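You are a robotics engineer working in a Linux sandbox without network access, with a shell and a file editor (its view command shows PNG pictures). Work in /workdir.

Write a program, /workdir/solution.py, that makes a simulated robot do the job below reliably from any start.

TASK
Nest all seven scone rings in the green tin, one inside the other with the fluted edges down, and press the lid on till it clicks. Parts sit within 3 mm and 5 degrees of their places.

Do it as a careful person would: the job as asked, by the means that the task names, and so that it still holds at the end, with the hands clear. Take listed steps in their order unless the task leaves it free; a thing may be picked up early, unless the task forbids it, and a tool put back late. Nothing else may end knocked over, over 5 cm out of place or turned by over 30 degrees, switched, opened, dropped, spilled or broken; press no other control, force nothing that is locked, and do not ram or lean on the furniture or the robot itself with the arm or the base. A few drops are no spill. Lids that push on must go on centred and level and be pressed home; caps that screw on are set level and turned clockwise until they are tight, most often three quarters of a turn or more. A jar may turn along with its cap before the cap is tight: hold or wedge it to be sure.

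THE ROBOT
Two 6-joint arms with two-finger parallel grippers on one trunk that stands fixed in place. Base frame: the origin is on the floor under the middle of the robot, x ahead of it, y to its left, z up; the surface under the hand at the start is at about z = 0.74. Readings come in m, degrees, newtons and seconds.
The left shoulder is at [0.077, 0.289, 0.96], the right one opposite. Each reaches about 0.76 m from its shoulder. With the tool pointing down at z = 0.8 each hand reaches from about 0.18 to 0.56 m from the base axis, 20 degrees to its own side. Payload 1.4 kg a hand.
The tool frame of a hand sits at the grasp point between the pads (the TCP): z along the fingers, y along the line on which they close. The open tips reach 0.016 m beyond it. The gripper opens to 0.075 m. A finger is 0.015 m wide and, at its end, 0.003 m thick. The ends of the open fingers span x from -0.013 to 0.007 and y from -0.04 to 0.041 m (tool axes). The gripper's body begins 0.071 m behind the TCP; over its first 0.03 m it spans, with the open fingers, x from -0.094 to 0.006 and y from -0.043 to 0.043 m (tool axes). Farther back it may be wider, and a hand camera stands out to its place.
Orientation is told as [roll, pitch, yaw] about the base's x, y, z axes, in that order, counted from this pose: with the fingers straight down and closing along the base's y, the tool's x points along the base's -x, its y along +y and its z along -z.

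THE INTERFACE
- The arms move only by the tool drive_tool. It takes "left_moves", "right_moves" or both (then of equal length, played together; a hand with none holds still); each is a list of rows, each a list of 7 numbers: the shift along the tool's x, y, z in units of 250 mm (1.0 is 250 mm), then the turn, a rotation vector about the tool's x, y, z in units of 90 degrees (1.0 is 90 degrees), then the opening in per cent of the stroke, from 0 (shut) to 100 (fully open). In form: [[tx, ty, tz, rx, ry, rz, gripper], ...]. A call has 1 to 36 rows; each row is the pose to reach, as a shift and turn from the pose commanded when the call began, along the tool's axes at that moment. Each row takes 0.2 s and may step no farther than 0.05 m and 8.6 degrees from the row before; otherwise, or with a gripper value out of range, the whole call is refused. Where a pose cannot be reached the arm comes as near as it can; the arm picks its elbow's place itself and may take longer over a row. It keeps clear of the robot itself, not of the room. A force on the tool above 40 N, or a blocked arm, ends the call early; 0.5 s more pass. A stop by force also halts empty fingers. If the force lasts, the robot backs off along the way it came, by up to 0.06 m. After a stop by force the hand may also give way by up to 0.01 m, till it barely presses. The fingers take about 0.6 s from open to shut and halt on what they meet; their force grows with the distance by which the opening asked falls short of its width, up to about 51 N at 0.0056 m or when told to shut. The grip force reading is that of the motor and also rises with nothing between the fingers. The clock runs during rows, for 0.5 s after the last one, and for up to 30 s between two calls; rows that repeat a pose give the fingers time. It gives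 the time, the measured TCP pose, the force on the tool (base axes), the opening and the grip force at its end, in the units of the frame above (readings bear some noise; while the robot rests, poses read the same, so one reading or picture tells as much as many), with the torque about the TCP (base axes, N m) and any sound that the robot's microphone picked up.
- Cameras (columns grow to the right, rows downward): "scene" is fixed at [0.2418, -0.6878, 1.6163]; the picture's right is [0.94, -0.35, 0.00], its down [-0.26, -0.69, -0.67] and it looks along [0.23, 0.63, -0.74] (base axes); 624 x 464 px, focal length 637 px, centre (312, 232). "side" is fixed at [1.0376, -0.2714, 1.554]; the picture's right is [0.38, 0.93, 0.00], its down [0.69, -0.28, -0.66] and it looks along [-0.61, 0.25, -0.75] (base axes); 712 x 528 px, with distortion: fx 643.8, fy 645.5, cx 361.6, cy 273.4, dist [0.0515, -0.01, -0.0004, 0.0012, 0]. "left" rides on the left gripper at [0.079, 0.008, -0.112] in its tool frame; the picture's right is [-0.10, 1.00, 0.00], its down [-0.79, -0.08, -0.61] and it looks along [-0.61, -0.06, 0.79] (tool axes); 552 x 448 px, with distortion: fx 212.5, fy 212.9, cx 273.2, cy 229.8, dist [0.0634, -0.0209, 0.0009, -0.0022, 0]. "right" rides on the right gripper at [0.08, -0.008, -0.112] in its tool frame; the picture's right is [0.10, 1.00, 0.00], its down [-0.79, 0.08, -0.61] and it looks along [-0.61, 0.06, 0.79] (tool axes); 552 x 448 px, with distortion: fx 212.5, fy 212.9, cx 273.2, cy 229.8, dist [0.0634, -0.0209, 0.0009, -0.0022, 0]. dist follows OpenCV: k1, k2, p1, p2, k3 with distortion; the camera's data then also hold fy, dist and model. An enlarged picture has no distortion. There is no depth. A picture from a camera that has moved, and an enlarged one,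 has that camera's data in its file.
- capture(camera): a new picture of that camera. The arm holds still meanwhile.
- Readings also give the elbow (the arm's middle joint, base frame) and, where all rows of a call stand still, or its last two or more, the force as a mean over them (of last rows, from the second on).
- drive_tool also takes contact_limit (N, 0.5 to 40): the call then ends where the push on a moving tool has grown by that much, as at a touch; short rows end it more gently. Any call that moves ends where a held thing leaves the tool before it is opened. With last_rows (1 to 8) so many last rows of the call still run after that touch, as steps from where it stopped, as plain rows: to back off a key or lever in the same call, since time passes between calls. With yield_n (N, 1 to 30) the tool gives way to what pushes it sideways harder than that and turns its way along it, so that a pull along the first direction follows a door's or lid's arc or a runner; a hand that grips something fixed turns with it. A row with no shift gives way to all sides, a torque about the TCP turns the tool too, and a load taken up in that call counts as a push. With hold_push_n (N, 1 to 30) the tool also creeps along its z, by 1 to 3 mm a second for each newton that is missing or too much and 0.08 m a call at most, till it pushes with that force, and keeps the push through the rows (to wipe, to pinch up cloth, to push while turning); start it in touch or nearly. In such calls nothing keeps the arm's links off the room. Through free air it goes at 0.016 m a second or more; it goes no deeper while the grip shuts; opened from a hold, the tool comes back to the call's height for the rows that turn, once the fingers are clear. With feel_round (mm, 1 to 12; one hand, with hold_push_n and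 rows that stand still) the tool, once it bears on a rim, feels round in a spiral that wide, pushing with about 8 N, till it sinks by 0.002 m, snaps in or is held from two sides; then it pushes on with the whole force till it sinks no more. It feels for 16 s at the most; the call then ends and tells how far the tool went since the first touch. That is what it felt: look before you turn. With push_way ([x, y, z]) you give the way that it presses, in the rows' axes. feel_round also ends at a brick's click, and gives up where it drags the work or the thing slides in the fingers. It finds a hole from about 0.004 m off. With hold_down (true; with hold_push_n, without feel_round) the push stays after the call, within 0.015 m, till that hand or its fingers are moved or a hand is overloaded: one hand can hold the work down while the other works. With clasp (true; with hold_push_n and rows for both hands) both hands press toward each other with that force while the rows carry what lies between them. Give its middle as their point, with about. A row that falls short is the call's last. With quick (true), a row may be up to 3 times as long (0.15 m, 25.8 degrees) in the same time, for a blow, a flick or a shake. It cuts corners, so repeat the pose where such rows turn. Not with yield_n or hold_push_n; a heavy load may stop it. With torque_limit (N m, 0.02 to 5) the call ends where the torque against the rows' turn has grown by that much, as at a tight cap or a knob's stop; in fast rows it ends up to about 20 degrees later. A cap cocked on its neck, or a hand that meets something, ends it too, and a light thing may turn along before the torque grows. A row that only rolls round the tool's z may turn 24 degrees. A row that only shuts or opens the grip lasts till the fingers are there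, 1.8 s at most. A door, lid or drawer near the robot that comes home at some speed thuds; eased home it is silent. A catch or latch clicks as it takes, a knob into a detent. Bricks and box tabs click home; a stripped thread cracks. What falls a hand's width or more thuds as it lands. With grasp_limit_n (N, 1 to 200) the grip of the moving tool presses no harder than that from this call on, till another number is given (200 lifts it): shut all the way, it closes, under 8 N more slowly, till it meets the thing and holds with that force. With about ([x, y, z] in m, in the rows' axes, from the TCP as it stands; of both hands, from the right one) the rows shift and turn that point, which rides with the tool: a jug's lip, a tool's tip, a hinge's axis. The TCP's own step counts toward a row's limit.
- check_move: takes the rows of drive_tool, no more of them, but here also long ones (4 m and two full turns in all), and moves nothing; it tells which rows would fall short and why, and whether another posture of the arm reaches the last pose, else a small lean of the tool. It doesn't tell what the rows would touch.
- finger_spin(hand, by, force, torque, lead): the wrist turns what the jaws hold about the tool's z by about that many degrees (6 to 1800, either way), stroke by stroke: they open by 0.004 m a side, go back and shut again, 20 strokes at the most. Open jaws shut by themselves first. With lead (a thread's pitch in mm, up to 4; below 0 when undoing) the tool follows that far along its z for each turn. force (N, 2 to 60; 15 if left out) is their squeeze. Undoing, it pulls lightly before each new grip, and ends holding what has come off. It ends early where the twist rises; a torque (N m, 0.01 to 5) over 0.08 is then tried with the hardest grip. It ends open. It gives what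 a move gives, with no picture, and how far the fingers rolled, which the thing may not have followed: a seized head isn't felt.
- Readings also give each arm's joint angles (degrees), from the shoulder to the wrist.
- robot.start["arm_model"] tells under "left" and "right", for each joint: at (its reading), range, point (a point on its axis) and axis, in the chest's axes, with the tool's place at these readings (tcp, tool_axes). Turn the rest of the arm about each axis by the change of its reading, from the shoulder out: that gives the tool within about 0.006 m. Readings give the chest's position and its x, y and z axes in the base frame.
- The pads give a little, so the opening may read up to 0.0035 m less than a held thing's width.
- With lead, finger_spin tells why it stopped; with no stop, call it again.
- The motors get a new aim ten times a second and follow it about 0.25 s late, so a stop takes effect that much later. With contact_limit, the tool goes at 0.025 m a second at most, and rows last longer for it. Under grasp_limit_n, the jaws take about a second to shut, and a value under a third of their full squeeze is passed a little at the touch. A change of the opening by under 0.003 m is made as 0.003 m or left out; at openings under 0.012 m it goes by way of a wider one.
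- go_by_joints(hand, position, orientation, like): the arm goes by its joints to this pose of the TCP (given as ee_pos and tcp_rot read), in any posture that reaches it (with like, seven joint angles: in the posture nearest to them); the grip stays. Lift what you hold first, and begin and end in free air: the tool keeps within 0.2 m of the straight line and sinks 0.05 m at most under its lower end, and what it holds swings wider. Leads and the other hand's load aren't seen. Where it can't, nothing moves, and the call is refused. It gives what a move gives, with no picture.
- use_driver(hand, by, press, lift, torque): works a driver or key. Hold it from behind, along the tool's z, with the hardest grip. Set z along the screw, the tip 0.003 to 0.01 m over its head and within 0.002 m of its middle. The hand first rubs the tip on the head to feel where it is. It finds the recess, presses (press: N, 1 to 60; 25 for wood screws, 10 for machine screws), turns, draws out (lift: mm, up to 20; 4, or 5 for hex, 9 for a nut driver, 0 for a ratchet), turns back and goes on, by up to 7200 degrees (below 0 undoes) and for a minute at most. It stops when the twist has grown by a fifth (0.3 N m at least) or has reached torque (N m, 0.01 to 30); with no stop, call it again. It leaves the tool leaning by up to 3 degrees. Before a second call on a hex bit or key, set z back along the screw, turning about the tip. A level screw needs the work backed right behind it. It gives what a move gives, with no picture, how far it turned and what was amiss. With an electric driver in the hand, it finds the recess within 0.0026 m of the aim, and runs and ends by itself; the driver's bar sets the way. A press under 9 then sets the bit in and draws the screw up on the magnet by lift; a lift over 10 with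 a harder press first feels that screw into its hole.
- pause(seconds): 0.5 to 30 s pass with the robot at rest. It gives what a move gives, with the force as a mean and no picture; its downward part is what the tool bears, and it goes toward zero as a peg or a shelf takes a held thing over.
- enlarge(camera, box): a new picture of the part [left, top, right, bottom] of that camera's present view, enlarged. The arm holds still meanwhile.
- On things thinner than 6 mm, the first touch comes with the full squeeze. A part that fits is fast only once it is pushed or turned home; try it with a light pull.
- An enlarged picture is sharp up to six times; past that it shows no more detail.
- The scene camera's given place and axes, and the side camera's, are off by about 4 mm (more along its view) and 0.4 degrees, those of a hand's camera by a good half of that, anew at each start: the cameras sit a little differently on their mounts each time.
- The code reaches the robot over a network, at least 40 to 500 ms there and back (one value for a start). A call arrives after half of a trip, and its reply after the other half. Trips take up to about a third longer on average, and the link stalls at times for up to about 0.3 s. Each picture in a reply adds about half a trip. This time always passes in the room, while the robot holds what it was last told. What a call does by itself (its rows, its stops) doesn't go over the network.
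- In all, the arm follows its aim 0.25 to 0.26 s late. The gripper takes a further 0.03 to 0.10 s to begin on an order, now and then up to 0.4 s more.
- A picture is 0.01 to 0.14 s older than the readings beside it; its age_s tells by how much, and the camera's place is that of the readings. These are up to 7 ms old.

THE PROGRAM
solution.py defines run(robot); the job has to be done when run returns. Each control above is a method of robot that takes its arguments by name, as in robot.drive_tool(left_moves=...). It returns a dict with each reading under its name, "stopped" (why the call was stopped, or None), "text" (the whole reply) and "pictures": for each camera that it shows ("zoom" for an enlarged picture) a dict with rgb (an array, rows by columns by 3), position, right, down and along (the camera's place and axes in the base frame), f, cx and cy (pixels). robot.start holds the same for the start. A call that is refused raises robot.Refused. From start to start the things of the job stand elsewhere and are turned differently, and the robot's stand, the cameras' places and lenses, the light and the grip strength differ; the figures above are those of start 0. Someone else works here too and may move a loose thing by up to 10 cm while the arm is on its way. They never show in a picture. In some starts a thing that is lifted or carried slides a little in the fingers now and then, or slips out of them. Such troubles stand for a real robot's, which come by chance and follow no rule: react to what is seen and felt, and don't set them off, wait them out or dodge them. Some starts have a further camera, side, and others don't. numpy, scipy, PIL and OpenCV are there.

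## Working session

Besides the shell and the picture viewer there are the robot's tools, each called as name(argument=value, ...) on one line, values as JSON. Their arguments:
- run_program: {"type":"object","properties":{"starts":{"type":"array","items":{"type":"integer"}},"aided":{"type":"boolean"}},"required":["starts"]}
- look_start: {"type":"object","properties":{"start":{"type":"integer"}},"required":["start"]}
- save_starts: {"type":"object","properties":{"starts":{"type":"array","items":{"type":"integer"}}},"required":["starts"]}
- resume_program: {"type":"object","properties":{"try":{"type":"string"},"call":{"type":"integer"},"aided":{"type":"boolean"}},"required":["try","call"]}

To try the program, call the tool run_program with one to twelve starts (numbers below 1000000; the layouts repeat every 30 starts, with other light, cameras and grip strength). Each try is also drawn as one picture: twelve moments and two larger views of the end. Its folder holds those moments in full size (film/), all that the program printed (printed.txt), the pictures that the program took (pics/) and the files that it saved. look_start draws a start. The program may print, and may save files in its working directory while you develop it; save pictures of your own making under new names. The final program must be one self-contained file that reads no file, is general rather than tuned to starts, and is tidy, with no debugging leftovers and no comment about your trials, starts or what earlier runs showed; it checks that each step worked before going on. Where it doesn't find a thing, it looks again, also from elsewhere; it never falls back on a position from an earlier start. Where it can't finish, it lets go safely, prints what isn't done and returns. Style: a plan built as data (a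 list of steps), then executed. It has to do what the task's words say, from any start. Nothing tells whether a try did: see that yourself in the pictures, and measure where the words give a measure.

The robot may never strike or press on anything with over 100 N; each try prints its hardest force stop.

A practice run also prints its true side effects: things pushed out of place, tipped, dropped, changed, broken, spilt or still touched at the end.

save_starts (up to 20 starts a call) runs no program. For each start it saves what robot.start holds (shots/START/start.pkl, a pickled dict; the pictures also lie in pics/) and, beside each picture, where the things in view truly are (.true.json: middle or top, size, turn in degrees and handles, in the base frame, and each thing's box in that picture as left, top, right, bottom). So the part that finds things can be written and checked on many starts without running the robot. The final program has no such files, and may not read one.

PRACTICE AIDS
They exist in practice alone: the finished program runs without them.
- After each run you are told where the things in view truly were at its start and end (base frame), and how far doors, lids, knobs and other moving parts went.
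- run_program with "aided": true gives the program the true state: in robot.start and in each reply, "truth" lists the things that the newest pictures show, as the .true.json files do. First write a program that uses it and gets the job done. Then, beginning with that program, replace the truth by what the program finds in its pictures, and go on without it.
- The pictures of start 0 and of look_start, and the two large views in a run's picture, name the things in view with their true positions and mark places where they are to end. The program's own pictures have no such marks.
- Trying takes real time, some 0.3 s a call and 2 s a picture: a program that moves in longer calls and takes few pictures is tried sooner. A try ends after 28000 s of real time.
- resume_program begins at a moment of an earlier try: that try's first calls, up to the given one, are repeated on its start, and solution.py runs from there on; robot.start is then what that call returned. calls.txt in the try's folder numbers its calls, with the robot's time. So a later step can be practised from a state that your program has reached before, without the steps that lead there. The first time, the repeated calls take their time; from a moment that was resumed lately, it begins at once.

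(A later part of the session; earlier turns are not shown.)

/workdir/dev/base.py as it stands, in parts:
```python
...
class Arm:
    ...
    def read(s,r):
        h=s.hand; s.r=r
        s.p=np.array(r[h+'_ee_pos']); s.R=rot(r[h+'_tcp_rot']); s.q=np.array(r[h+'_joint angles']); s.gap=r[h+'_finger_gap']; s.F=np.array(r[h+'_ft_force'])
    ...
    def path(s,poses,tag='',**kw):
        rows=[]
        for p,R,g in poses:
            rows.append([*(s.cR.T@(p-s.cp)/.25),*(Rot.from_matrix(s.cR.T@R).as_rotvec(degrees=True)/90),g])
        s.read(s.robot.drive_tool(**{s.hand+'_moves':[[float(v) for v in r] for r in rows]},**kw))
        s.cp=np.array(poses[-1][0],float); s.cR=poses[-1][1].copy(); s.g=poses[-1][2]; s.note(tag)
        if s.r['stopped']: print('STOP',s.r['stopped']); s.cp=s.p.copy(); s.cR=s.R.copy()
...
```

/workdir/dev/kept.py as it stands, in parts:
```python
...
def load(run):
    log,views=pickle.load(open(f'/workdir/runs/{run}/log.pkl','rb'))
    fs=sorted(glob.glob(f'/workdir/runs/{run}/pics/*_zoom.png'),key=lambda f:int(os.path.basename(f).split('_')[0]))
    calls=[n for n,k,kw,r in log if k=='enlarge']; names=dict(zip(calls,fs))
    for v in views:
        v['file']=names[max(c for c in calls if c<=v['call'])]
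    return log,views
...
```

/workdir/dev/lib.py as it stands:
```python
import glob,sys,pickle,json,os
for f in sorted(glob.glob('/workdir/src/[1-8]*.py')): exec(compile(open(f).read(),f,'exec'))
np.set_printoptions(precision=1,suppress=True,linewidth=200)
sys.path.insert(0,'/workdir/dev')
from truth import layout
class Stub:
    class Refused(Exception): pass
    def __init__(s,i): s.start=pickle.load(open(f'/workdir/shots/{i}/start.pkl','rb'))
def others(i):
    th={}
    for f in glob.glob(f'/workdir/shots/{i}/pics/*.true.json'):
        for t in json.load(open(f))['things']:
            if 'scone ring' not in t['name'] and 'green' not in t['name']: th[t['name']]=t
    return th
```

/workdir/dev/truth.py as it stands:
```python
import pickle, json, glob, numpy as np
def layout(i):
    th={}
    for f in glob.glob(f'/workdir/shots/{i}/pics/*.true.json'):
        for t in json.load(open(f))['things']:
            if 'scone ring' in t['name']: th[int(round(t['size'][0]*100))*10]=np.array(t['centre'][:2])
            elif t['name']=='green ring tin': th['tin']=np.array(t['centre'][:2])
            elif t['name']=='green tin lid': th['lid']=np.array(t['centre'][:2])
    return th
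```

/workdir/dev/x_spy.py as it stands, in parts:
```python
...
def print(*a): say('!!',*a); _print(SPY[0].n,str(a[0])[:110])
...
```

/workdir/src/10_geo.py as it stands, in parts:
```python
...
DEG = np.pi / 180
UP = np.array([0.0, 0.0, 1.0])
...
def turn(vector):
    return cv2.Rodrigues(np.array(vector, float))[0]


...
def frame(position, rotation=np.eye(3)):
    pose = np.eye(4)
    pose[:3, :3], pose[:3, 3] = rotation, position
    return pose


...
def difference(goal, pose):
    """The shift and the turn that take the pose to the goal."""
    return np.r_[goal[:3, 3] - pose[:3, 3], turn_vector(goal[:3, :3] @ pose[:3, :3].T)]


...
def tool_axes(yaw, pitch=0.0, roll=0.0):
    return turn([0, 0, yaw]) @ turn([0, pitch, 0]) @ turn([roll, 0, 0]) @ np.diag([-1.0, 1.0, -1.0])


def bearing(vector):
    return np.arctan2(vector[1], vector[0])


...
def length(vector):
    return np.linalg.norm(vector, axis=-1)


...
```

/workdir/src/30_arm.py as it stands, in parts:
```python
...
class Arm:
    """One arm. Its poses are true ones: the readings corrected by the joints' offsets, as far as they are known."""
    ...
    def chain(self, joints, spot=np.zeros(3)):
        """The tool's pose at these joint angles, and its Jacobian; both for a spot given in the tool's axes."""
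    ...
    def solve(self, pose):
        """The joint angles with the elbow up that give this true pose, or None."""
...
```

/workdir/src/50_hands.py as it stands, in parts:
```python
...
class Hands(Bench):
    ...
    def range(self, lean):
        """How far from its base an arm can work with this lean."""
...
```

```bash
cd /workdir; cat > dev/moves.py <<'E'
"""moves.py runs: where things jumped in the truths, with the call"""
import sys,glob,pickle,numpy as np
def things(truth):
    th={}
    for t in truth or []:
        if 'scone ring' in t['name']: th[t['name'][:14]+str(int(round(max(t['size'][:2])*100))*10)]=t
        elif t['name']=='green ring tin': th['tin']=t
        elif t['name']=='green tin lid': th['lid']=t
    return th
run=sys.argv[1]; upto=int(sys.argv[2]) if len(sys.argv)>2 else 9999
log,views=pickle.load(open(f'runs/{run}/log.pkl','rb')); last={}
for n,k,kw,r in log:
    if n>upto: break
    for name,t in things(r.get('truth')).items():
        c=np.array(t['centre'])
        if name not in last: print(n,name,c)
        elif np.linalg.norm(c-last[name][1])>.015: print('   ',last[name][0],'->',n,name,last[name][1],c)
        last[name]=(n,c)
E
python dev/moves.py 031_start128 272 | cut -c1-120; sed -n 1,42p runs/031_start128/trace.txt | grep sight | cut -c1-140
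```

```text
1 tin [0.592 0.326 0.76 ]
1 fluted scone r30 [0.387 0.265 0.756]
1 fluted scone r40 [0.469 0.463 0.756]
1 fluted scone r50 [0.538 0.12  0.756]
1 fluted scone r60 [0.274 0.268 0.756]
1 fluted scone r70 [0.621 0.196 0.756]
1 fluted scone r80 [0.396 0.582 0.756]
1 fluted scone r90 [0.752 0.112 0.756]
1 lid [0.292 0.468 0.757]
    81 -> 82 tin [0.592 0.327 0.761] [0.587 0.326 0.811]
    83 -> 84 tin [0.587 0.326 0.811] [0.472 0.3   0.805]
    84 -> 85 tin [0.472 0.3   0.805] [0.495 0.301 0.776]
    99 -> 100 fluted scone r90 [0.753 0.112 0.756] [0.736 0.11  0.756]
    100 -> 101 fluted scone r90 [0.736 0.11  0.756] [0.719 0.106 0.756]
    101 -> 102 fluted scone r90 [0.719 0.106 0.756] [0.702 0.103 0.756]
    102 -> 103 fluted scone r90 [0.702 0.103 0.756] [0.683 0.1   0.756]
    103 -> 104 fluted scone r90 [0.683 0.1   0.756] [0.663 0.095 0.756]
    104 -> 105 fluted scone r90 [0.663 0.095 0.756] [0.641 0.09  0.756]
    120 -> 121 fluted scone r90 [0.64  0.092 0.756] [0.636 0.093 0.805]
    122 -> 123 fluted scone r50 [0.538 0.12  0.756] [0.446 0.15  0.756]
    122 -> 123 fluted scone r90 [0.636 0.093 0.805] [0.402 0.165 0.806]
    123 -> 124 fluted scone r90 [0.402 0.165 0.806] [0.436 0.156 0.786]
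    124 -> 125 fluted scone r90 [0.436 0.156 0.786] [0.432 0.158 0.766]
    141 -> 142 fluted scone r90 [0.434 0.158 0.756] [0.434 0.158 0.812]
    143 -> 144 fluted scone r90 [0.434 0.158 0.812] [0.49  0.302 0.818]
    168 -> 169 fluted scone r90 [0.496 0.301 0.778] [0.495 0.303 0.76 ]
    209 -> 210 fluted scone r80 [0.395 0.582 0.757] [0.395 0.581 0.812]
    211 -> 212 fluted scone r80 [0.395 0.581 0.812] [0.494 0.305 0.82 ]
    215 -> 216 fluted scone r80 [0.494 0.305 0.821] [0.495 0.302 0.804]
    259 -> 260 fluted scone r70 [0.622 0.197 0.756] [0.619 0.197 0.806]
    261 -> 262 fluted scone r70 [0.619 0.197 0.806] [0.425 0.188 0.806]
    262 -> 263 fluted scone r70 [0.425 0.188 0.806] [0.451 0.18  0.787]
    265 -> 266 fluted scone r70 [0.462 0.175 0.782] [0.452 0.18  0.772]
 29   sight glance 60 sup 0.66 d [-21.8  -0.3   2.9] z 2.9 tilt [4.3 0.5] vs true [-15.3   2.2]
 31   sight glance 30 sup 0.46 d [3.8 0.5 0.7] z 0.7 tilt [ 0.5 -1.2] vs true [9.3 2.5]
 33   sight glance 80 sup 0.66 d [ 1.  -2.3  6.4] z 6.4 tilt [ 0.9 -0.8] vs true [ 8.5 -1.8]
 35   sight glance 40 sup 0.68 d [ 1.1 -1.6  4.3] z 4.3 tilt [0.8 0.4] vs true [ 7.6 -1.1]
 37   sight glance 90 sup 0.56 d [8.7 4.7 2. ] z 2.0 tilt [0.1 0.5] vs true [12.2  5.2]
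 39   sight glance 50 sup 0.57 d [1.2 1.1 5.6] z 5.6 tilt [ 1.3 -0.2] vs true [5.7 2.1]
 41   sight glance 70 sup 0.46 d [3.4 1.2 1.6] z 1.6 tilt [ 0.6 -0.2] vs true [8.4 2.2]
 43   sight glance 30 sup 0.45 d [ 0.8  2.1 -2.8] z -2.8 tilt [ 1.4 -0.9] vs true [6.3 4.1]
 45   sight glance 60 sup 0.64 d [-1.1 -0.   1.8] z 1.8 tilt [1.1 0.2] vs true [5.4 2.5]
 47   sight glance tin sup 0.59 d [3.3 1.  3. ] z 3.0 tilt [ 0.6 -0.6] vs true [9.8 1.5]
 49   sight glance 40 sup 0.68 d [ 1.1 -1.9  1.4] z 1.4 tilt [ 0.7 -0.2] vs true [ 7.6 -1.4]
 51   sight glance 80 sup 0.67 d [ 0.2 -3.1  2.6] z 2.6 tilt [ 1.2 -0.1] vs true [ 7.7 -2.6]
 53   sight glance lid sup 0.52 d [ 0.7 -4.2 -1.7] z -1.7 tilt [ 0.9 -0.2] vs true [ 7.7 -2.7]
 62   sight glance 60 sup 0.61 d [ -4.7 -17.9  -1. ] z -1.0 tilt [1.5 2. ] vs true [  0.6 -15.2]
 64   sight glance 50 sup 0.57 d [-1.7  0.8 -3.3] z -3.3 tilt [0.7 1. ] vs true [5.6 1.9]
 66   sight glance 30 sup 0.49 d [-0.1  2.3 -0.2] z -0.2 tilt [0.7 0.2] vs true [8.2 4.9]
 68   sight glance 70 sup 0.59 d [0.1 1.2 0.5] z 0.5 tilt [-0.1  0.4] vs true [7.5 3.1]
 72   sight follow tin sup 0.61 d [5.2 0.7 3.8] z 3.8 tilt [ 0.3 -0.2] vs true [15.   2.2]
 74   sight follow tin sup 0.64 d [ 0.7 -0.3 -0.1] z 3.7 tilt [ 0.3 -0.2] vs true [15.7  1.8]
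 76   sight follow tin sup 0.64 d [-0.3 -0.9 -0. ] z 3.7 tilt [ 0.3 -0.3] vs true [15.4  1. ]
 78   sight follow tin sup 0.63 d [0.6 0.4 0.2] z 3.9 tilt [ 0.2 -0.2] vs true [16.   1.4]
 80   sight follow tin sup 0.63 d [-0.3 -0.2 -0.3] z 3.6 tilt [ 0.2 -0.2] vs true [15.7  1.2]
```

```bash
cd /workdir; python - <<'E'
import pickle,numpy as np
np.set_printoptions(precision=3,suppress=True,linewidth=200)
log,views=pickle.load(open('runs/031_start128/log.pkl','rb'))
for n,k,kw,r in log:
    if 119<=n<=128 or 259<=n<=268:
        if k=='drive_tool':
            rows=np.array(kw['left_moves'])
            print(n,k,len(rows),rows[-1][:3]*250,rows[-1][3:6]*90,'pos',np.array(r['left_ee_pos']),r['left_tcp_rot'],r['left_ft_force'],r['stopped'],r['left_joint angles'],r['clock'])
        else: print(n,k)
E
grep -n -E '^ *(11[0-9]|12[0-9]) ' runs/031_start128/trace.txt | cut -c1-200
```

```text
119 enlarge
120 drive_tool 2 [0. 0. 0.] [0. 0. 0.] pos [0.655 0.136 0.767] [-0.9, -34.1, -18.3] [0.1, 0.1, -0.2] None [14.8, 72.4, 0.0, 42.7, 30.9, 87.1, -2.9] 169.7
121 drive_tool 10 [-36.057  -0.08  -51.504] [-0.068 -0.264 -0.068] pos [0.653 0.137 0.817] [-1.0, -33.2, -18.3] [1.5, -0.2, -1.8] None [14.8, 70.2, 0.0, 35.0, 41.6, 87.1, -2.9] 172.4
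122 enlarge
123 drive_tool 9 [ 182.687   -4.581 -133.803] [0.708 0.381 0.402] pos [0.425 0.208 0.824] [-1.1, -31.4, -18.8] [-3.9, 0.1, -0.3] None [12.9, 16.6, 0.0, 126.9, 5.3, 85.8, -5.0] 175.1
124 drive_tool 8 [31.27   1.24  42.611] [ 0.105  0.284 -0.23 ] pos [0.448 0.202 0.794] [-1.5, -36.2, -18.7] [1.3, -0.4, 2.1] None [12.6, 23.7, 0.0, 128.2, -7.9, 84.9, -4.9] 177.3
125 drive_tool 6 [12.319  0.685 13.662] [-0.411  0.035 -0.018] pos [0.444 0.204 0.774] [-1.5, -36.0, -18.5] [-0.2, -0.4, 2.9] None [12.6, 26.9, 0.0, 129.7, -12.3, 85.0, -4.8] 179.2
126 drive_tool 4 [6.004 0.532 8.135] [-0.088 -0.004 -0.149] pos [0.446 0.203 0.764] [-1.7, -36.4, -18.1] [1.0, -0.6, 6.9] None [12.6, 29.0, 0.0, 130.0, -15.1, 85.1, -4.4] 180.6
127 drive_tool 2 [0. 0. 0.] [0. 0. 0.] pos [0.444 0.203 0.764] [-1.7, -35.9, -18.0] [-0.7, 0.5, 1.7] None [12.5, 28.9, 0.0, 129.9, -14.5, 85.1, -4.4] 182.0
128 drive_tool 7 [-31.868   0.877 -32.191] [-0.026 -2.506 -0.503] pos [0.443 0.205 0.795] [-1.8, -35.6, -17.7] [-1.4, -0.2, -2.3] None [12.3, 22.7, 0.0, 129.0, -7.0, 85.1, -4.4] 184.1
259 drive_tool 2 [0. 0. 0.] [0. 0. 0.] pos [0.626 0.231 0.769] [-0.7, -24.4, -9.3] [-2.5, 0.0, -0.3] None [6.6, 67.9, 0.0, 48.1, 39.7, 88.1, -2.5] 310.5
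260 drive_tool 10 [-27.457  -0.706 -56.727] [ 0.031 -0.095 -0.1  ] pos [0.625 0.232 0.82 ] [-0.8, -23.4, -9.3] [2.3, 0.1, -1.3] None [6.5, 66.6, 0.0, 38.5, 51.5, 88.1, -2.5] 313.3
261 enlarge
262 drive_tool 7 [151.272 -44.214 -75.654] [2.427 0.477 5.913] pos [0.443 0.22  0.826] [-0.8, -21.9, -15.5] [-4.7, 1.2, -3.0] None [11.2, 24.4, 0.0, 111.6, 22.1, 87.5, -4.0] 315.6
263 drive_tool 8 [23.392 -1.214 47.767] [0.291 0.301 0.226] pos [0.457 0.215 0.797] [-0.8, -25.2, -15.7] [-4.4, 0.7, 6.0] None [11.4, 28.9, 0.0, 113.7, 12.3, 87.4, -3.9] 317.9
264 drive_tool 6 [ 8.804  0.927 15.896] [-0.373  0.025 -0.004] pos [0.468 0.212 0.787] [-1.0, -28.3, -15.3] [-4.4, 1.3, 7.3] None [11.4, 30.6, 0.0, 114.7, 6.5, 87.1, -3.5] 319.7
265 drive_tool 6 [5.418 2.27  8.613] [-0.022 -0.007 -0.062] pos [0.47  0.212 0.783] [-1.3, -28.9, -15.5] [-1.5, 0.1, 10.7] None [11.2, 31.2, 0.0, 115.2, 4.7, 86.7, -3.7] 321.5
266 drive_tool 2 [0. 0. 0.] [0. 0. 0.] pos [0.459 0.214 0.765] [-1.6, -26.0, -15.2] [1.9, -0.2, 1.1] None [11.1, 33.6, 0.0, 115.7, 4.9, 86.6, -3.7] 322.8
267 drive_tool 7 [-25.509   1.601 -36.76 ] [ 0.602 -2.317 -1.002] pos [0.457 0.217 0.797] [-1.7, -25.7, -14.8] [-0.3, 0.1, -2.0] None [10.8, 28.5, 0.0, 114.5, 11.4, 86.5, -3.7] 324.8
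268 check_move
52:111   sight follow 90 sup 0.35 d [ 4.8 -1.8  5. ] z 5.0 tilt [0.1 0.1] vs true [16.5  1.1]
53:113   sight follow 90 sup 0.38 d [ 0.2 -0.7  0.4] z 5.0 tilt [-0.  0.] vs true [17.  -0.1]
54:115   sight follow 90 sup 0.39 d [-1.1  0.8  0.8] z 5.4 tilt [0.1 0.1] vs true [16.3  0. ]
55:117   sight follow 90 sup 0.46 d [-1.5  2.3  0.7] z 5.5 tilt [0.4 0.2] vs true [15.8  0.9]
56:119   sight follow 90 sup 0.46 d [-0.4 -0.1 -0. ] z 4.6 tilt [0.1 0.5] vs true [17.  -1.5]
57:122 picked 90 left lean 38 gap 1.0 grip_height 19.6 tilt [ 0.7 -0.4]
58:128 put down 90 [440. 160.]
```

```bash
cd /workdir; cat > tmp/lag.py <<'E'
exec(open('/workdir/dev/lib.py').read())
import sys
out=[]
for f in sorted(glob.glob('runs/031*/log.pkl')+glob.glob('runs/029*/log.pkl')):
    log,views=pickle.load(open(f,'rb')); aim={}; prev={}
    def rd(r,h):
        a,b,c=np.array(r[h+'_tcp_rot'])*DEG; return frame(r[h+'_ee_pos'],tool_axes(c,b,a))
    for n,k,kw,r in log:
        if k!='drive_tool':
            for h in ('left','right'):
                if h not in aim and h+'_ee_pos' in r: aim[h]=rd(r,h); prev[h]=r
            continue
        h=list(kw)[0].split('_')[0]; rows=np.array(kw[h+'_moves'])
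        if h not in aim: aim[h]=rd(r,h); prev[h]=r; continue
        a0=aim[h]; aim[h]=a0@frame(rows[-1,:3]*.25,turn(rows[-1,3:6]*90*DEG))
        if r['stopped'] or 'out of reach' in r['text']: aim[h]=rd(r,h)
        d=difference(rd(r,h),aim[h]); base=np.array([.06,.3 if h=='left' else -.3]); Z=turn(UP*bearing(aim[h][:2,3]-base))
        mv=(aim[h][:3,3]-a0[:3,3])@Z
        dq=np.array(r[h+'_joint angles'])-np.array(prev[h][h+'_joint angles']); prev[h]=r
        if rows[-1,6]==0 and length(mv[:2])>.05 and abs(mv[2])<.03 and aim[h][2,3]<.875: out.append((mv[0]*1000,f[5:-8],n,len(rows),mv*1000,d[:3]@Z*1000,d[3:]@Z/DEG,dq[[1,3,4]]))
out.sort(key=lambda o:o[0])
for o in out[::4]: print(*o[1:])
E
python tmp/lag.py
```

```text
031_start158 125 9 [-233.5   17.8   10. ] [-2.6 -1.9 -3.8] [0.1 0.8 0.3] [-52.7  88.5 -35.5]
031_start154 101 8 [-179.8  -80.9   -1. ] [-3.4  3.1 -7.7] [0.5 1.7 0.5] [-41.9  72.8 -30.2]
031_start128 262 7 [-166.8  -51.8    6.5] [-13.2   4.4 -13.9] [0.3 2.4 0.4] [-42.2  73.1 -29.4]
031_start109 353 7 [-150.7  -93.1    1.6] [ 0.1 -0.6 -1.6] [-0.2  0.3  0. ] [-36.5  60.2 -22.7]
029_start126 276 10 [-139.8 -224.8    4.8] [-0.9  0.6 -1.4] [0.  0.5 0.3] [-40.4  58.5 -17.5]
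031_start109 437 6 [-127.6    6.     4. ] [-0.1 -0.9 -1.6] [-0.1  0.3 -0.3] [-26.9  41.9 -14.3]
031_start132 84 6 [-117.1  -47.3    1.6] [-3.8  0.9 -8.1] [0.2 0.9 0.1] [-31.   56.2 -24.8]
029_start115 358 5 [-100.1   -2.1    2.5] [-1.1 -0.1 -0.8] [ 0.3  0.2 -0. ] [-25.2  44.3 -18.9]
031_start125 246 5 [-98.1   3.9   1. ] [-2.5  1.9 -3.2] [ 0.2  0.4 -0.2] [-25.   44.1 -18.5]
029_start141 247 9 [-96.4 212.    2.5] [-2.1  3.3 -8.5] [0.3 0.7 0.4] [-37.5  66.7 -36.6]
031_start156 85 8 [-91.1 165.8  -5.3] [-1.6  1.7 -7.7] [ 0.3  1.4 -0.4] [-27.7  53.8 -24.8]
029_start126 87 8 [-89.1 172.2  -1.4] [-2.1 -1.  -3.8] [ 0.3  0.7 -0.3] [-26.2  49.2 -21.8]
029_start119 284 9 [ -84.3 -224.6    5.3] [ 0.5 -1.7 -2. ] [-0.4 -0.2 -0.2] [-32.3  53.2 -20.3]
031_start132 107 10 [-79.4 234.8   0.6] [-2.2 -1.  -4.2] [ 0.5  0.3 -0. ] [-35.3  60.7 -25.6]
031_start109 84 4 [-75.9   6.2   4.5] [-2.5 -0.9 -4.3] [ 0.2  0.7 -0.5] [-19.8  34.4 -13.7]
031_start109 105 11 [-73.3 281.6   5.3] [-0.6  1.2 -2.6] [-0.1  0.4 -0.4] [-37.2  61.3 -23.5]
029_start138 357 4 [-69.6  10.6  -0.4] [-8.9 -4.8 -8.3] [-0.   1.7 -0.5] [-22.8  44.1 -20. ]
029_start116 86 8 [-66.7 182.6  -0.1] [-0.8  1.3 -2.6] [0.1 0.7 0.1] [-27.1  47.6 -20.7]
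031_start113 110 6 [-65.5 105.4   4.8] [-0.6 -0.4 -4.4] [-0.1  0.5 -0.1] [-21.5  37.5 -15.3]
029_start115 216 4 [-62.9 -58.3   2.1] [-2.1  2.5 -3.7] [-0.2  0.6  0. ] [-19.1  33.9 -14.9]
031_start113 466 8 [ -56.9 -199.3    5.6] [-1.3 -2.7 -1.5] [-0.1  0.4 -0.2] [-21.   33.5 -11.6]
029_start137 212 6 [ -52.9 -116.9    4.3] [ 0.3 -2.5 -3.2] [-0.3  0.9 -0.3] [-19.2  33.5 -13.7]
029_start138 304 6 [ -49.9 -125.5   -2.4] [-0.4 -5.4  0.3] [-0.4  0.2 -0.2] [-21.   38.8 -17.7]
029_start115 84 4 [-46.2  47.9   3.9] [-2.6  1.6 -6.3] [-0.4  1.2  0.1] [-12.6  21.1  -7.9]
029_start136 107 8 [-41.2 194.1   4.4] [-2.1  0.4 -4.3] [0.1 0.2 0.2] [-20.9  36.3 -14.8]
031_start113 156 9 [ -37.  -221.7    3.3] [ 0.9 -0.9 -4. ] [-0.5  0.5 -0.1] [-21.3  36.1 -14.1]
029_start105 84 5 [-27.9 112.6   2.2] [ -3.6  -0.3 -11.7] [-0.2  1.2 -0.3] [-12.7  22.6 -10. ]
031_start112 381 8 [-24.1 207.8   1.4] [ 1.7 -2.5 -1.5] [ 0.1  0.2 -0.5] [-18.8  33.6 -13.7]
029_start105 534 11 [ -17.5 -287.1   28. ] [-0.  -0.4 -3.4] [-0.2  0.5 -0.4] [-29.1  44.7 -15.9]
031_start118 277 4 [-10.4  65.1   2.2] [-1.3  0.1 -4.9] [ 0.3  0.8 -0.1] [-5.3  8.9 -3.7]
031_start145 544 7 [ -7.4 159.3   0.7] [ -4.3  -8.5 -10.3] [-0.4  0.5 -0.3] [-8.7 15.  -6.6]
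029_start115 428 7 [ -2.2 163.5   2.1] [-0.3  4.1 -2. ] [0.1 0.3 0.1] [-7.3 11.8 -4.2]
031_start118 153 14 [  0.3 362.5   3.9] [-0.  -1.8 -0.9] [-0.2  0.1 -0. ] [-36.6  52.2 -15.1]
029_start123 297 7 [   5.7 -178.5    5.1] [ 1.8  0.3 -4.5] [0.1 0.1 0.3] [-6.4  9.3 -2.2]
029_start116 111 14 [  7.5 374.1   0.5] [-0.4 -1.3 -1.7] [-0.   0.2  0.1] [-37.2  64.3 -27.3]
029_start136 191 6 [  14.9 -131.4    2.7] [0.4 0.4 6. ] [ 0.2 -0.7  0.4] [-1.6 -0.1  1.2]
029_start119 84 8 [ 20.  189.1   6. ] [-2.3  0.5 -5.7] [-0.4  0.4  0.3] [-4.7  6.8 -1.8]
031_start112 486 11 [ 27.5 282.    2.7] [ 1.9 -3.3 -0.9] [ 0.2 -0.3 -0.6] [-16.4  28.2 -11.5]
031_start113 252 14 [  30.7 -360.8    0.6] [-0.3  0.4 -3.3] [-0.4  0.2  0.2] [-25.5  43.2 -17.3]
029_start104 404 4 [36.2 79.   5.2] [1.7 1.2 3. ] [ 0.  -1.   0.1] [  4.7 -10.1   4.9]
029_start126 494 7 [54.1  0.9 28. ] [-1.  -0.7 -0.5] [-0.3 -0.2 -0.2] [-0.2 -0.4  0.1]
031_start109 391 6 [ 56.4 106.    3.6] [ 1.8 -0.1  0.8] [ 0.3 -0.5 -0.3] [  6.9 -11.6   4.5]
031_start158 150 6 [ 59.  119.2  -2.8] [ 2.3 -2.4  3.9] [ 0.1 -0.6 -0. ] [  7.9 -14.2   5.5]
029_start137 366 4 [66.6 59.5 -2.1] [-0.8 -2.1  0.7] [ 0.   0.2 -0.1] [ 14.1 -25.7  11.2]
029_start137 169 10 [ 73.1 231.1   0.8] [ 2.4  0.8 -1.7] [-0.  0. -0.] [ 2.2 -5.6  2.4]
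031_start112 359 6 [ 76.7 113.1   2.5] [-0.3 -1.4  0.3] [-0.   0.2 -0.1] [ 18.2 -35.4  17.4]
029_start138 429 6 [  83.6 -122.5   -5.5] [-1.7 -2.6  4. ] [-0.5 -0.4 -0.4] [ 13.3 -21.7   7.7]
029_start123 221 9 [  85.1 -214.8    4.1] [ 2.  -0.2  0.2] [-0.1 -0.4  0.3] [  5.6 -11.7   6.3]
029_start137 274 5 [ 90.3 -44.9  -2.1] [ 0.4 -0.2 -2. ] [0.1 0.1 0.1] [ 19.9 -34.8  14.6]
029_start123 144 6 [ 97.2 -93.6   5.2] [1.8 0.4 1. ] [ 0.1 -0.5  0.4] [ 16.7 -29.2  12.1]
031_start158 196 11 [ 103.4 -279.6   -3.3] [-0.2 -1.2  2.1] [-0.2 -0.3 -0.1] [-0.4 -0.1 -0.3]
029_start115 318 12 [114.5 294.1   3.4] [0.6 2.2 1.1] [-0.1 -0.3  0.1] [-0.7 -1.   0.8]
031_start125 174 10 [ 128.6 -205.5    2.7] [3.1 0.1 5.3] [ 0.  -1.1 -0.2] [ 11.4 -19.5   7.8]
031_start154 454 7 [149.8  56.6   5.5] [-1.1  0.3 -0.2] [-0.2  0.1 -0.1] [ 28.3 -44.   15.9]
029_start141 312 12 [ 170.2 -260.     4.6] [ 0.2  1.4 -0. ] [ 0.3 -0.2  0.3] [ 13.4 -24.3  10.6]
031_start145 125 9 [182.6 145.4   0.2] [-3.  -4.4 -1.6] [-0.1 -0.1 -0.4] [ 27.3 -41.1  12.9]
029_start136 143 17 [190.1 107.5 -26.4] [-0.1 -2.7  8.5] [-0.2 -0.7 -0.5] [ 23.  -28.4 -11.1]
031_start156 353 13 [ 193.9 -278.4    2.6] [ 0.1  3.  -0.6] [ 0.3 -0.2  0.2] [-2.7  2.3  0.3]
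031_start132 400 10 [ 209.7 -136.9   -3.5] [-0.2  0.1 -3.5] [ 0.3 -0.2 -0.2] [ 28.2 -36.7   7.7]
029_start141 510 17 [ 269.6 -368.2   29.6] [ 0.3  4.8 -4.4] [0.3 0.1 0.2] [  5.4 -16.2  10.3]
031_start154 502 16 [ 305.5 -327.8   27.2] [-2.4  2.4 -2.1] [-0.   0.4  0.6] [ 13.8 -27.7  14.1]
```

```bash
cd /workdir; cat > tmp/lag2.py <<'E'
exec(open('/workdir/dev/lib.py').read())
import sys
rb=Stub(0) if os.path.exists('shots/0') else Stub(sorted(os.listdir('shots'))[0]); arms={h:Arm(rb,h) for h in('left','right')}
import matplotlib
E
python -c "import matplotlib" ; ls shots | head -50 | tr '\n' ' '; cat > tmp/lag2.py <<'E'
exec(open('/workdir/dev/lib.py').read())
import sys
rb=Stub(sorted(os.listdir('shots'))[0]); arms={h:Arm(rb,h) for h in('left','right')}
for f in sorted(glob.glob('runs/031*/log.pkl')+glob.glob('runs/029*/log.pkl')):
    log,views=pickle.load(open(f,'rb')); aim={}; prev={}; out=[]
    def rd(r,h):
        a,b,c=np.array(r[h+'_tcp_rot'])*DEG; return frame(r[h+'_ee_pos'],tool_axes(c,b,a))
    for n,k,kw,r in log:
        if k!='drive_tool':
            for h in ('left','right'):
                if h not in aim and h+'_ee_pos' in r: aim[h]=rd(r,h); prev[h]=r
            continue
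        h=list(kw)[0].split('_')[0]; rows=np.array(kw[h+'_moves'])
        if h not in aim: aim[h]=rd(r,h); prev[h]=r; continue
        a0=aim[h]; aim[h]=a0@frame(rows[-1,:3]*.25,turn(rows[-1,3:6]*90*DEG))
        if r['stopped'] or 'out of reach' in r['text']: aim[h]=rd(r,h)
        A=arms[h]; q=np.array(r[h+'_joint angles'])[A.real]*DEG; J=A.chain(q)[1]
        e=np.linalg.solve(J,difference(rd(r,h),aim[h]))/DEG
        if len(rows)>3:
            a1=a0@frame(rows[-3,:3]*.25,turn(rows[-3,3:6]*90*DEG)); v=np.linalg.solve(J,difference(aim[h],a1))/DEG/.2
            out.append((h,n,v,e))
        if f[5:-8]==sys.argv[1] and n in (121,123,124,125,260,262,263,83,84,85): print(n,'v',v,'e',e)
    for h in('left','right'):
        V=np.array([o[2] for o in out if o[0]==h]); E=np.array([o[3] for o in out if o[0]==h])
        if len(V)<10: continue
        co=[np.linalg.lstsq(np.c_[V[:,j],np.tanh(V[:,j]),np.ones(len(V))],E[:,j],rcond=None)[0] for j in range(6)]
        print(f[5:-8],h[0],len(V),'ms',np.array([-c[0]*1000 for c in co]).round(),'coul',np.array([-c[1] for c in co]))
E
python tmp/lag2.py 031_start128
```

```text
0 1 10 11 12 13 14 15 16 17 18 19 2 20 21 22 23 24 25 26 27 28 29 3 4 5 6 7 8 9 029_start104 l 48 ms [ -10.  -31.   10.  -18. -364. 2374.] coul [ 0.2  0.6  0.1  0.4  0.9 -2.8]
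029_start104 r 121 ms [-14.  -4. -11.  -3.  35.  16.] coul [0.2 0.4 0.5 0.5 0.5 0.1]
029_start105 l 96 ms [-10.  -9.   3.  -9. -39.   7.] coul [ 0.3  0.6  0.5  0.7  0.7 -0.1]
029_start105 r 65 ms [  -21.   -24.   -18.    -8. -5047. 13715.] coul [  0.6   0.6   0.4   0.5   5.6 -15.4]
029_start115 l 78 ms [  -22.   -13.     4.   -11. -2518. 12781.] coul [  0.4   0.6   0.2   0.6   3.2 -13.1]
029_start115 r 93 ms [ -31.   -7.   -8.   -8. -301.  560.] coul [ 0.4  0.5  0.2  0.3  1.  -0.5]
029_start116 l 58 ms [  -20.   -96.   -44.   -80. -3356.    67.] coul [0.2 1.  0.7 1.4 4.3 0.3]
029_start116 r 85 ms [  -20.    -8.     4.    -1. -3550.    76.] coul [0.3 0.4 0.4 0.4 4.2 0.2]
029_start119 l 81 ms [  -3.  -10.  -20.  -61.  954. -141.] coul [ 0.2  0.6  0.6  1.1 -0.5  0.3]
029_start119 r 85 ms [  -25.   -13.    -1.    -3. -2893. -2927.] coul [0.3 0.5 0.2 0.3 3.8 3.5]
029_start123 l 49 ms [    -3.    -66.     18.      3. -41037.  -6912.] coul [ 0.2  0.7  0.2  0.4 42.4  7.8]
029_start123 r 116 ms [ -18.   -4.    0.  -15. -225.  -14.] coul [0.3 0.5 0.4 0.5 0.9 0.4]
029_start126 l 129 ms [ -1.  -2.  -1. -22.  -6.  -1.] coul [0.1 0.4 0.3 0.6 0.5 0.2]
029_start126 r 24 ms [-0. -0. -0. -0. -0. -0.] coul [-0. -0. -0. -0. -0. -0.]
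029_start128 l 162 ms [-541.   -4.   -3.   47.   56.  -31.] coul [ 1.2  0.6  0.3 -0.5  0.1  0.7]
029_start128 r 20 ms [-0. -0. -0. -0. -0. -0.] coul [-0. -0. -0. -0. -0. -0.]
029_start136 l 39 ms [   -25.    119.      5.    -96.  27614. 129217.] coul [   0.5    0.     0.2    1.   -27.4 -137. ]
029_start136 r 151 ms [-17. -16.  -6.  -5.  11.  -5.] coul [0.3 0.6 0.3 0.3 0.5 0.4]
029_start137 l 48 ms [   -9.    56.    49.   -12. -2375.  4993.] coul [ 0.3  0.3  0.1  0.5  3.  -5.9]
029_start137 r 142 ms [-13. -12.   5. -20.  36.  -2.] coul [0.2 0.6 0.1 0.5 0.6 0.3]
029_start138 l 59 ms [   -26.    -17.    -29.    -41. -41365.  17030.] coul [  0.3   0.6   0.5   0.8  43.  -17.7]
029_start138 r 131 ms [  -28.    -9.    -6.     1. -1911.   226.] coul [ 0.5  0.6  0.4  0.5  2.7 -0.1]
029_start141 l 156 ms [-27.   0.   4. -26. -34.  -1.] coul [0.4 0.5 0.4 0.7 0.6 0.2]
029_start141 r 24 ms [-0. -0. -0. -0. -0. -0.] coul [-0. -0. -0. -0. -0. -0.]
031_start109 l 75 ms [-14.   6.   2. -11. -23.  11.] coul [0.3 0.4 0.3 0.4 0.7 0. ]
031_start109 r 123 ms [  -18.    -4.   -10.   -21. -2904.    19.] coul [0.4 0.5 0.4 0.8 3.9 0.1]
031_start110 l 113 ms [   -4.    -7.    -3.   -20. -1335.  1496.] coul [ 0.3  0.5  0.3  0.7  2.2 -1.9]
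031_start110 r 48 ms [-20. -11.   8.  11. -11. 127.] coul [ 0.3  0.4  0.4  0.4  0.3 -1.2]
031_start112 l 127 ms [  -23.   -18.     1.   -14. -2169.  -141.] coul [0.5 0.6 0.4 0.6 3.  0.4]
031_start112 r 50 ms [   -26.    -27.     -6.    -15. -12151. -75129.] coul [ 0.7  0.6  0.2  0.4 14.  77.5]
031_start113 l 49 ms [   -35.    -19.    -13.    -13. -11581. -97287.] coul [  0.5   0.5   0.4   0.6  12.9 100.5]
031_start113 r 121 ms [-13.  -6.  -5. -25. -37.  -1.] coul [0.3 0.6 0.4 0.7 0.6 0.3]
031_start118 l 124 ms [  -8.  -15.    4.  -16. -396.   -6.] coul [0.3 0.4 0.2 0.6 1.2 0.1]
031_start118 r 35 ms [   -24.    122.      3.    -16.  -4376. 859158.] coul [   0.3    0.2    0.3    0.4    5.1 -865.4]
031_start125 l 94 ms [  -6.  -66.  -45.  -30.  323. 1566.] coul [ 0.2  0.7  0.5  0.7  0.4 -1.5]
031_start125 r 91 ms [ -25.  -15.   -6.   -6. -472.   54.] coul [0.4 0.6 0.4 0.4 1.3 0.2]
84 v [  2.6 -25.1  40.4 -15.1  -0.2  -1.4] e [-0.4  0.5  2.6 -0.7  0.5  0. ]
85 v [ 0.2  3.2  2.3 -7.6 -0.2  0. ] e [-0.3 -0.   0.   0.3  0.7 -0.3]
121 v [-0.  -1.8 -3.7  5.5 -0.  -0. ] e [-0.2  0.5  1.6 -0.9  0.3 -0.3]
123 v [ -2.2 -25.2  33.6  -8.   -1.3  -1.8] e [ 0.1  0.4  2.5 -0.4  1.  -0.1]
124 v [-0.1  5.6  1.2 -8.6 -0.5  0.1] e [-0.1 -0.8 -0.  -1.7  0.2 -0.2]
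125 v [ 0.   3.6  1.7 -3.1  0.3 -0. ] e [-0.3 -0.6  0.2 -1.8 -0.2 -0.2]
260 v [-0.  -1.4 -4.8  6.2 -0.1 -0. ] e [-0.2  0.6  1.7 -1.   0.4 -0.3]
262 v [  5.9 -26.1  38.  -11.5  -0.1  -0.8] e [-0.5  0.8  2.  -0.3  0.3 -0.3]
263 v [ 0.3  3.9  2.  -7.6 -0.1  0. ] e [-0.6 -1.4 -0.1  0.3  0.2 -0.2]
031_start128 l 154 ms [  -7.    6.  -48.   25. -979. -263.] coul [ 0.4  0.5  0.6 -0.1  1.6  0.9]
031_start128 r 22 ms [-0. -0. -0. -0. -0. -0.] coul [-0. -0. -0. -0. -0. -0.]
031_start132 l 154 ms [ -11.  -21.  -14.  -35. -138.    8.] coul [0.3 0.5 0.4 0.7 0.7 0.2]
031_start132 r 24 ms [-0. -0. -0. -0. -0. -0.] coul [-0. -0. -0. -0. -0. -0.]
031_start145 l 89 ms [  -17.   -13.     3.   -32. -2966.  1066.] coul [ 0.4  0.7  0.5  1.   3.8 -1. ]
031_start145 r 93 ms [ -17.  -30.  -14.   23. -135.   -7.] coul [0.4 0.5 0.4 0.2 0.9 0.3]
031_start154 l 149 ms [-17. -15.  -4. -14. -13. -31.] coul [0.4 0.6 0.4 0.5 0.6 0.5]
031_start154 r 26 ms [-0. -0. -0. -0. -0. -0.] coul [-0. -0. -0. -0. -0. -0.]
031_start156 l 131 ms [   -9.   -11.     6.    -5. -1051.   -22.] coul [0.4 0.4 0.3 0.6 1.9 0.2]
031_start156 r 24 ms [-0. -0. -0. -0. -0. -0.] coul [-0. -0. -0. -0. -0. -0.]
031_start158 l 164 ms [ -21.   -4.    1.  -14. -220.  -19.] coul [0.4 0.5 0.2 0.4 0.6 0.4]
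031_start158 r 24 ms [-0. -0. -0. -0. -0. -0.] coul [-0. -0. -0. -0. -0. -0.]Traceback (most recent call last):
  File "<string>", line 1, in <module>
    import matplotlib
ModuleNotFoundError: No module named 'matplotlib'
```

```bash
cd /workdir; python - <<'E'
import pickle,numpy as np
log,views=pickle.load(open('runs/031_start128/log.pkl','rb'))
rows=[kw['left_moves'] for n,k,kw,r in log if n==123][0]
src='''
import numpy as np, cv2
np.set_printoptions(precision=3,suppress=True,linewidth=200)
ROWS=np.array(%r)
def F(row):
    T=np.eye(4); T[:3,3]=row[:3]*.25; T[:3,:3]=cv2.Rodrigues(row[3:6]*np.pi/2)[0]; return T
def R(T): return [*T[:3,3]/.25,*cv2.Rodrigues(np.ascontiguousarray(T[:3,:3]))[0].ravel()/(np.pi/2),0]
def run(robot):
    cur=[np.eye(4)]
    up=np.array([-np.sin(np.radians(36)),0,-np.cos(np.radians(36))])
    def play(tag,poses):
        r=robot.drive_tool(left_moves=np.array([R(np.linalg.inv(cur[0])@p) for p in poses]).tolist()); cur[0]=poses[-1]
        t={round(max(t['size'][:2])*100):t['centre'] for t in r['truth'] if 'scone' in t['name']}
        print(tag,r['left_ee_pos'],r['left_tcp_rot'],r['stopped'],t.get(5),t.get(9))
    def path(k,h):
        rows=np.vstack([np.zeros(7),ROWS[:-1]]); x=np.linspace(0,len(rows)-1,int(k*(len(rows)-1))+1)
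        ps=[F(np.array([np.interp(v,range(len(rows)),rows[:,j]) for j in range(7)])) for v in x]
        for p in ps: p[:3,3]+=up*h
        return ps
    for k,h in ((1,.02),(1,.01),(3,0),(2,0),(1,0)):
        p=path(k,h); play('start',[p[0]]*2); play('carry %%s %%s'%%(k,h),p[1:]+p[-1:]); play('wait',p[-1:]*5)
        p=path(3,.02)[::-1]; play('back',p)
'''%rows
open('solution.py','w').write(src)
E
sed -n 118,126p runs/031_start128/calls.txt | cut -c1-150
```

```text
118 168.1 s drive_tool
119 168.2 s enlarge
120 169.7 s drive_tool
121 172.4 s drive_tool
122 172.5 s enlarge
123 175.1 s drive_tool
124 177.3 s drive_tool
125 179.2 s drive_tool
126 180.6 s drive_tool
```

resume_program(try="031_start128", call=122, aided=true)

```text
start 128: the program ran to its end; ended at 231 s after 20 calls; force stops 0; side effects: ring is still touched; picture: runs/032_start128/film.png
truly, at the start (base frame, m): green ring tin middle [0.592, 0.326, 0.76], turned -145.0 degrees; fluted scone ring middle [0.387, 0.265, 0.756], turned -157.0 degrees; fluted scone ring middle [0.469, 0.463, 0.756], turned 75.0 degrees; fluted scone ring middle [0.538, 0.12, 0.756], turned 99.0 degrees; fluted scone ring middle [0.274, 0.268, 0.756], turned -150.0 degrees; fluted scone ring middle [0.621, 0.196, 0.756], turned 50.0 degrees; fluted scone ring middle [0.396, 0.582, 0.756], turned 155.0 degrees; fluted scone ring middle [0.752, 0.112, 0.756], turned 45.0 degrees; green tin lid middle [0.292, 0.468, 0.757], turned 161.0 degrees
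truly, at the end (base frame, m): green ring tin middle [0.496, 0.301, 0.76], turned -148.0 degrees; fluted scone ring middle [0.387, 0.265, 0.756], turned -157.0 degrees; fluted scone ring middle [0.469, 0.463, 0.756], turned 75.0 degrees; fluted scone ring middle [0.478, 0.139, 0.756], turned 87.0 degrees; fluted scone ring middle [0.274, 0.268, 0.756], turned -150.0 degrees; fluted scone ring middle [0.621, 0.196, 0.756], turned 50.0 degrees; fluted scone ring middle [0.396, 0.582, 0.756], turned 155.0 degrees; fluted scone ring middle [0.656, 0.09, 0.858], turned 40.0 degrees; green tin lid middle [0.292, 0.468, 0.757], turned 161.0 degrees; leaflet middle [0.72, 0.473, 0.873], turned -45.0 degrees; spare oven door middle [0.898, -0.124, 0.78], turned -45.0 degrees
start [0.6525, 0.1376, 0.8287] [-1.1, -32.3, -18.2] None [0.538, 0.12, 0.756] [0.638, 0.092, 0.821]
carry 1 0.02 [0.4303, 0.2072, 0.8447] [-1.2, -32.5, -18.7] None [0.538, 0.12, 0.756] [0.374, 0.172, 0.802]
wait [0.4337, 0.2062, 0.8478] [-1.1, -33.0, -18.7] None [0.538, 0.12, 0.756] [0.42, 0.161, 0.837]
back [0.6512, 0.1381, 0.8422] [-1.1, -32.8, -18.6] None [0.538, 0.12, 0.756] [0.653, 0.09, 0.856]
start [0.6606, 0.1369, 0.8448] [-0.9, -35.4, -18.6] None [0.538, 0.12, 0.756] [0.644, 0.092, 0.832]
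carry 1 0.01 [0.4291, 0.2073, 0.8339] [-1.5, -31.7, -18.6] None [0.538, 0.12, 0.756] [0.39, 0.168, 0.804]
wait [0.4313, 0.207, 0.836] [-1.4, -32.0, -18.6] None [0.538, 0.12, 0.756] [0.418, 0.161, 0.825]
back [0.6518, 0.1381, 0.8428] [-1.2, -32.8, -18.6] None [0.538, 0.12, 0.756] [0.656, 0.09, 0.859]
start [0.6616, 0.1341, 0.8499] [-0.9, -36.9, -18.8] None [0.538, 0.12, 0.756] [0.646, 0.09, 0.839]
carry 3 0 [0.4383, 0.2053, 0.8325] [-1.1, -33.5, -18.7] None [0.538, 0.12, 0.756] [0.425, 0.159, 0.823]
wait [0.4383, 0.2053, 0.8325] [-1.1, -33.5, -18.7] None [0.538, 0.12, 0.756] [0.425, 0.16, 0.823]
back [0.6522, 0.1376, 0.8432] [-1.0, -32.9, -18.6] None [0.538, 0.12, 0.756] [0.656, 0.089, 0.859]
start [0.6618, 0.1345, 0.8414] [-0.7, -36.2, -18.8] None [0.538, 0.12, 0.756] [0.646, 0.092, 0.83]
carry 2 0 [0.4383, 0.2051, 0.8335] [-0.9, -33.4, -18.7] None [0.537, 0.12, 0.756] [0.425, 0.159, 0.823]
wait [0.4381, 0.2048, 0.8332] [-0.9, -33.3, -18.8] None [0.537, 0.12, 0.756] [0.425, 0.159, 0.823]
back [0.6509, 0.1384, 0.8414] [-1.2, -32.8, -18.4] None [0.537, 0.12, 0.756] [0.653, 0.09, 0.856]
start [0.6552, 0.137, 0.8309] [-1.1, -34.6, -18.5] None [0.537, 0.12, 0.756] [0.64, 0.094, 0.819]
carry 1 0 [0.4267, 0.2073, 0.8246] [-1.5, -31.8, -18.4] None [0.478, 0.139, 0.756] [0.412, 0.162, 0.814]
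wait [0.4302, 0.2066, 0.8273] [-1.5, -32.3, -18.5] None [0.478, 0.139, 0.756] [0.417, 0.161, 0.817]
back [0.6524, 0.1384, 0.8416] [-1.2, -32.8, -18.4] None [0.478, 0.139, 0.756] [0.656, 0.09, 0.858]
```

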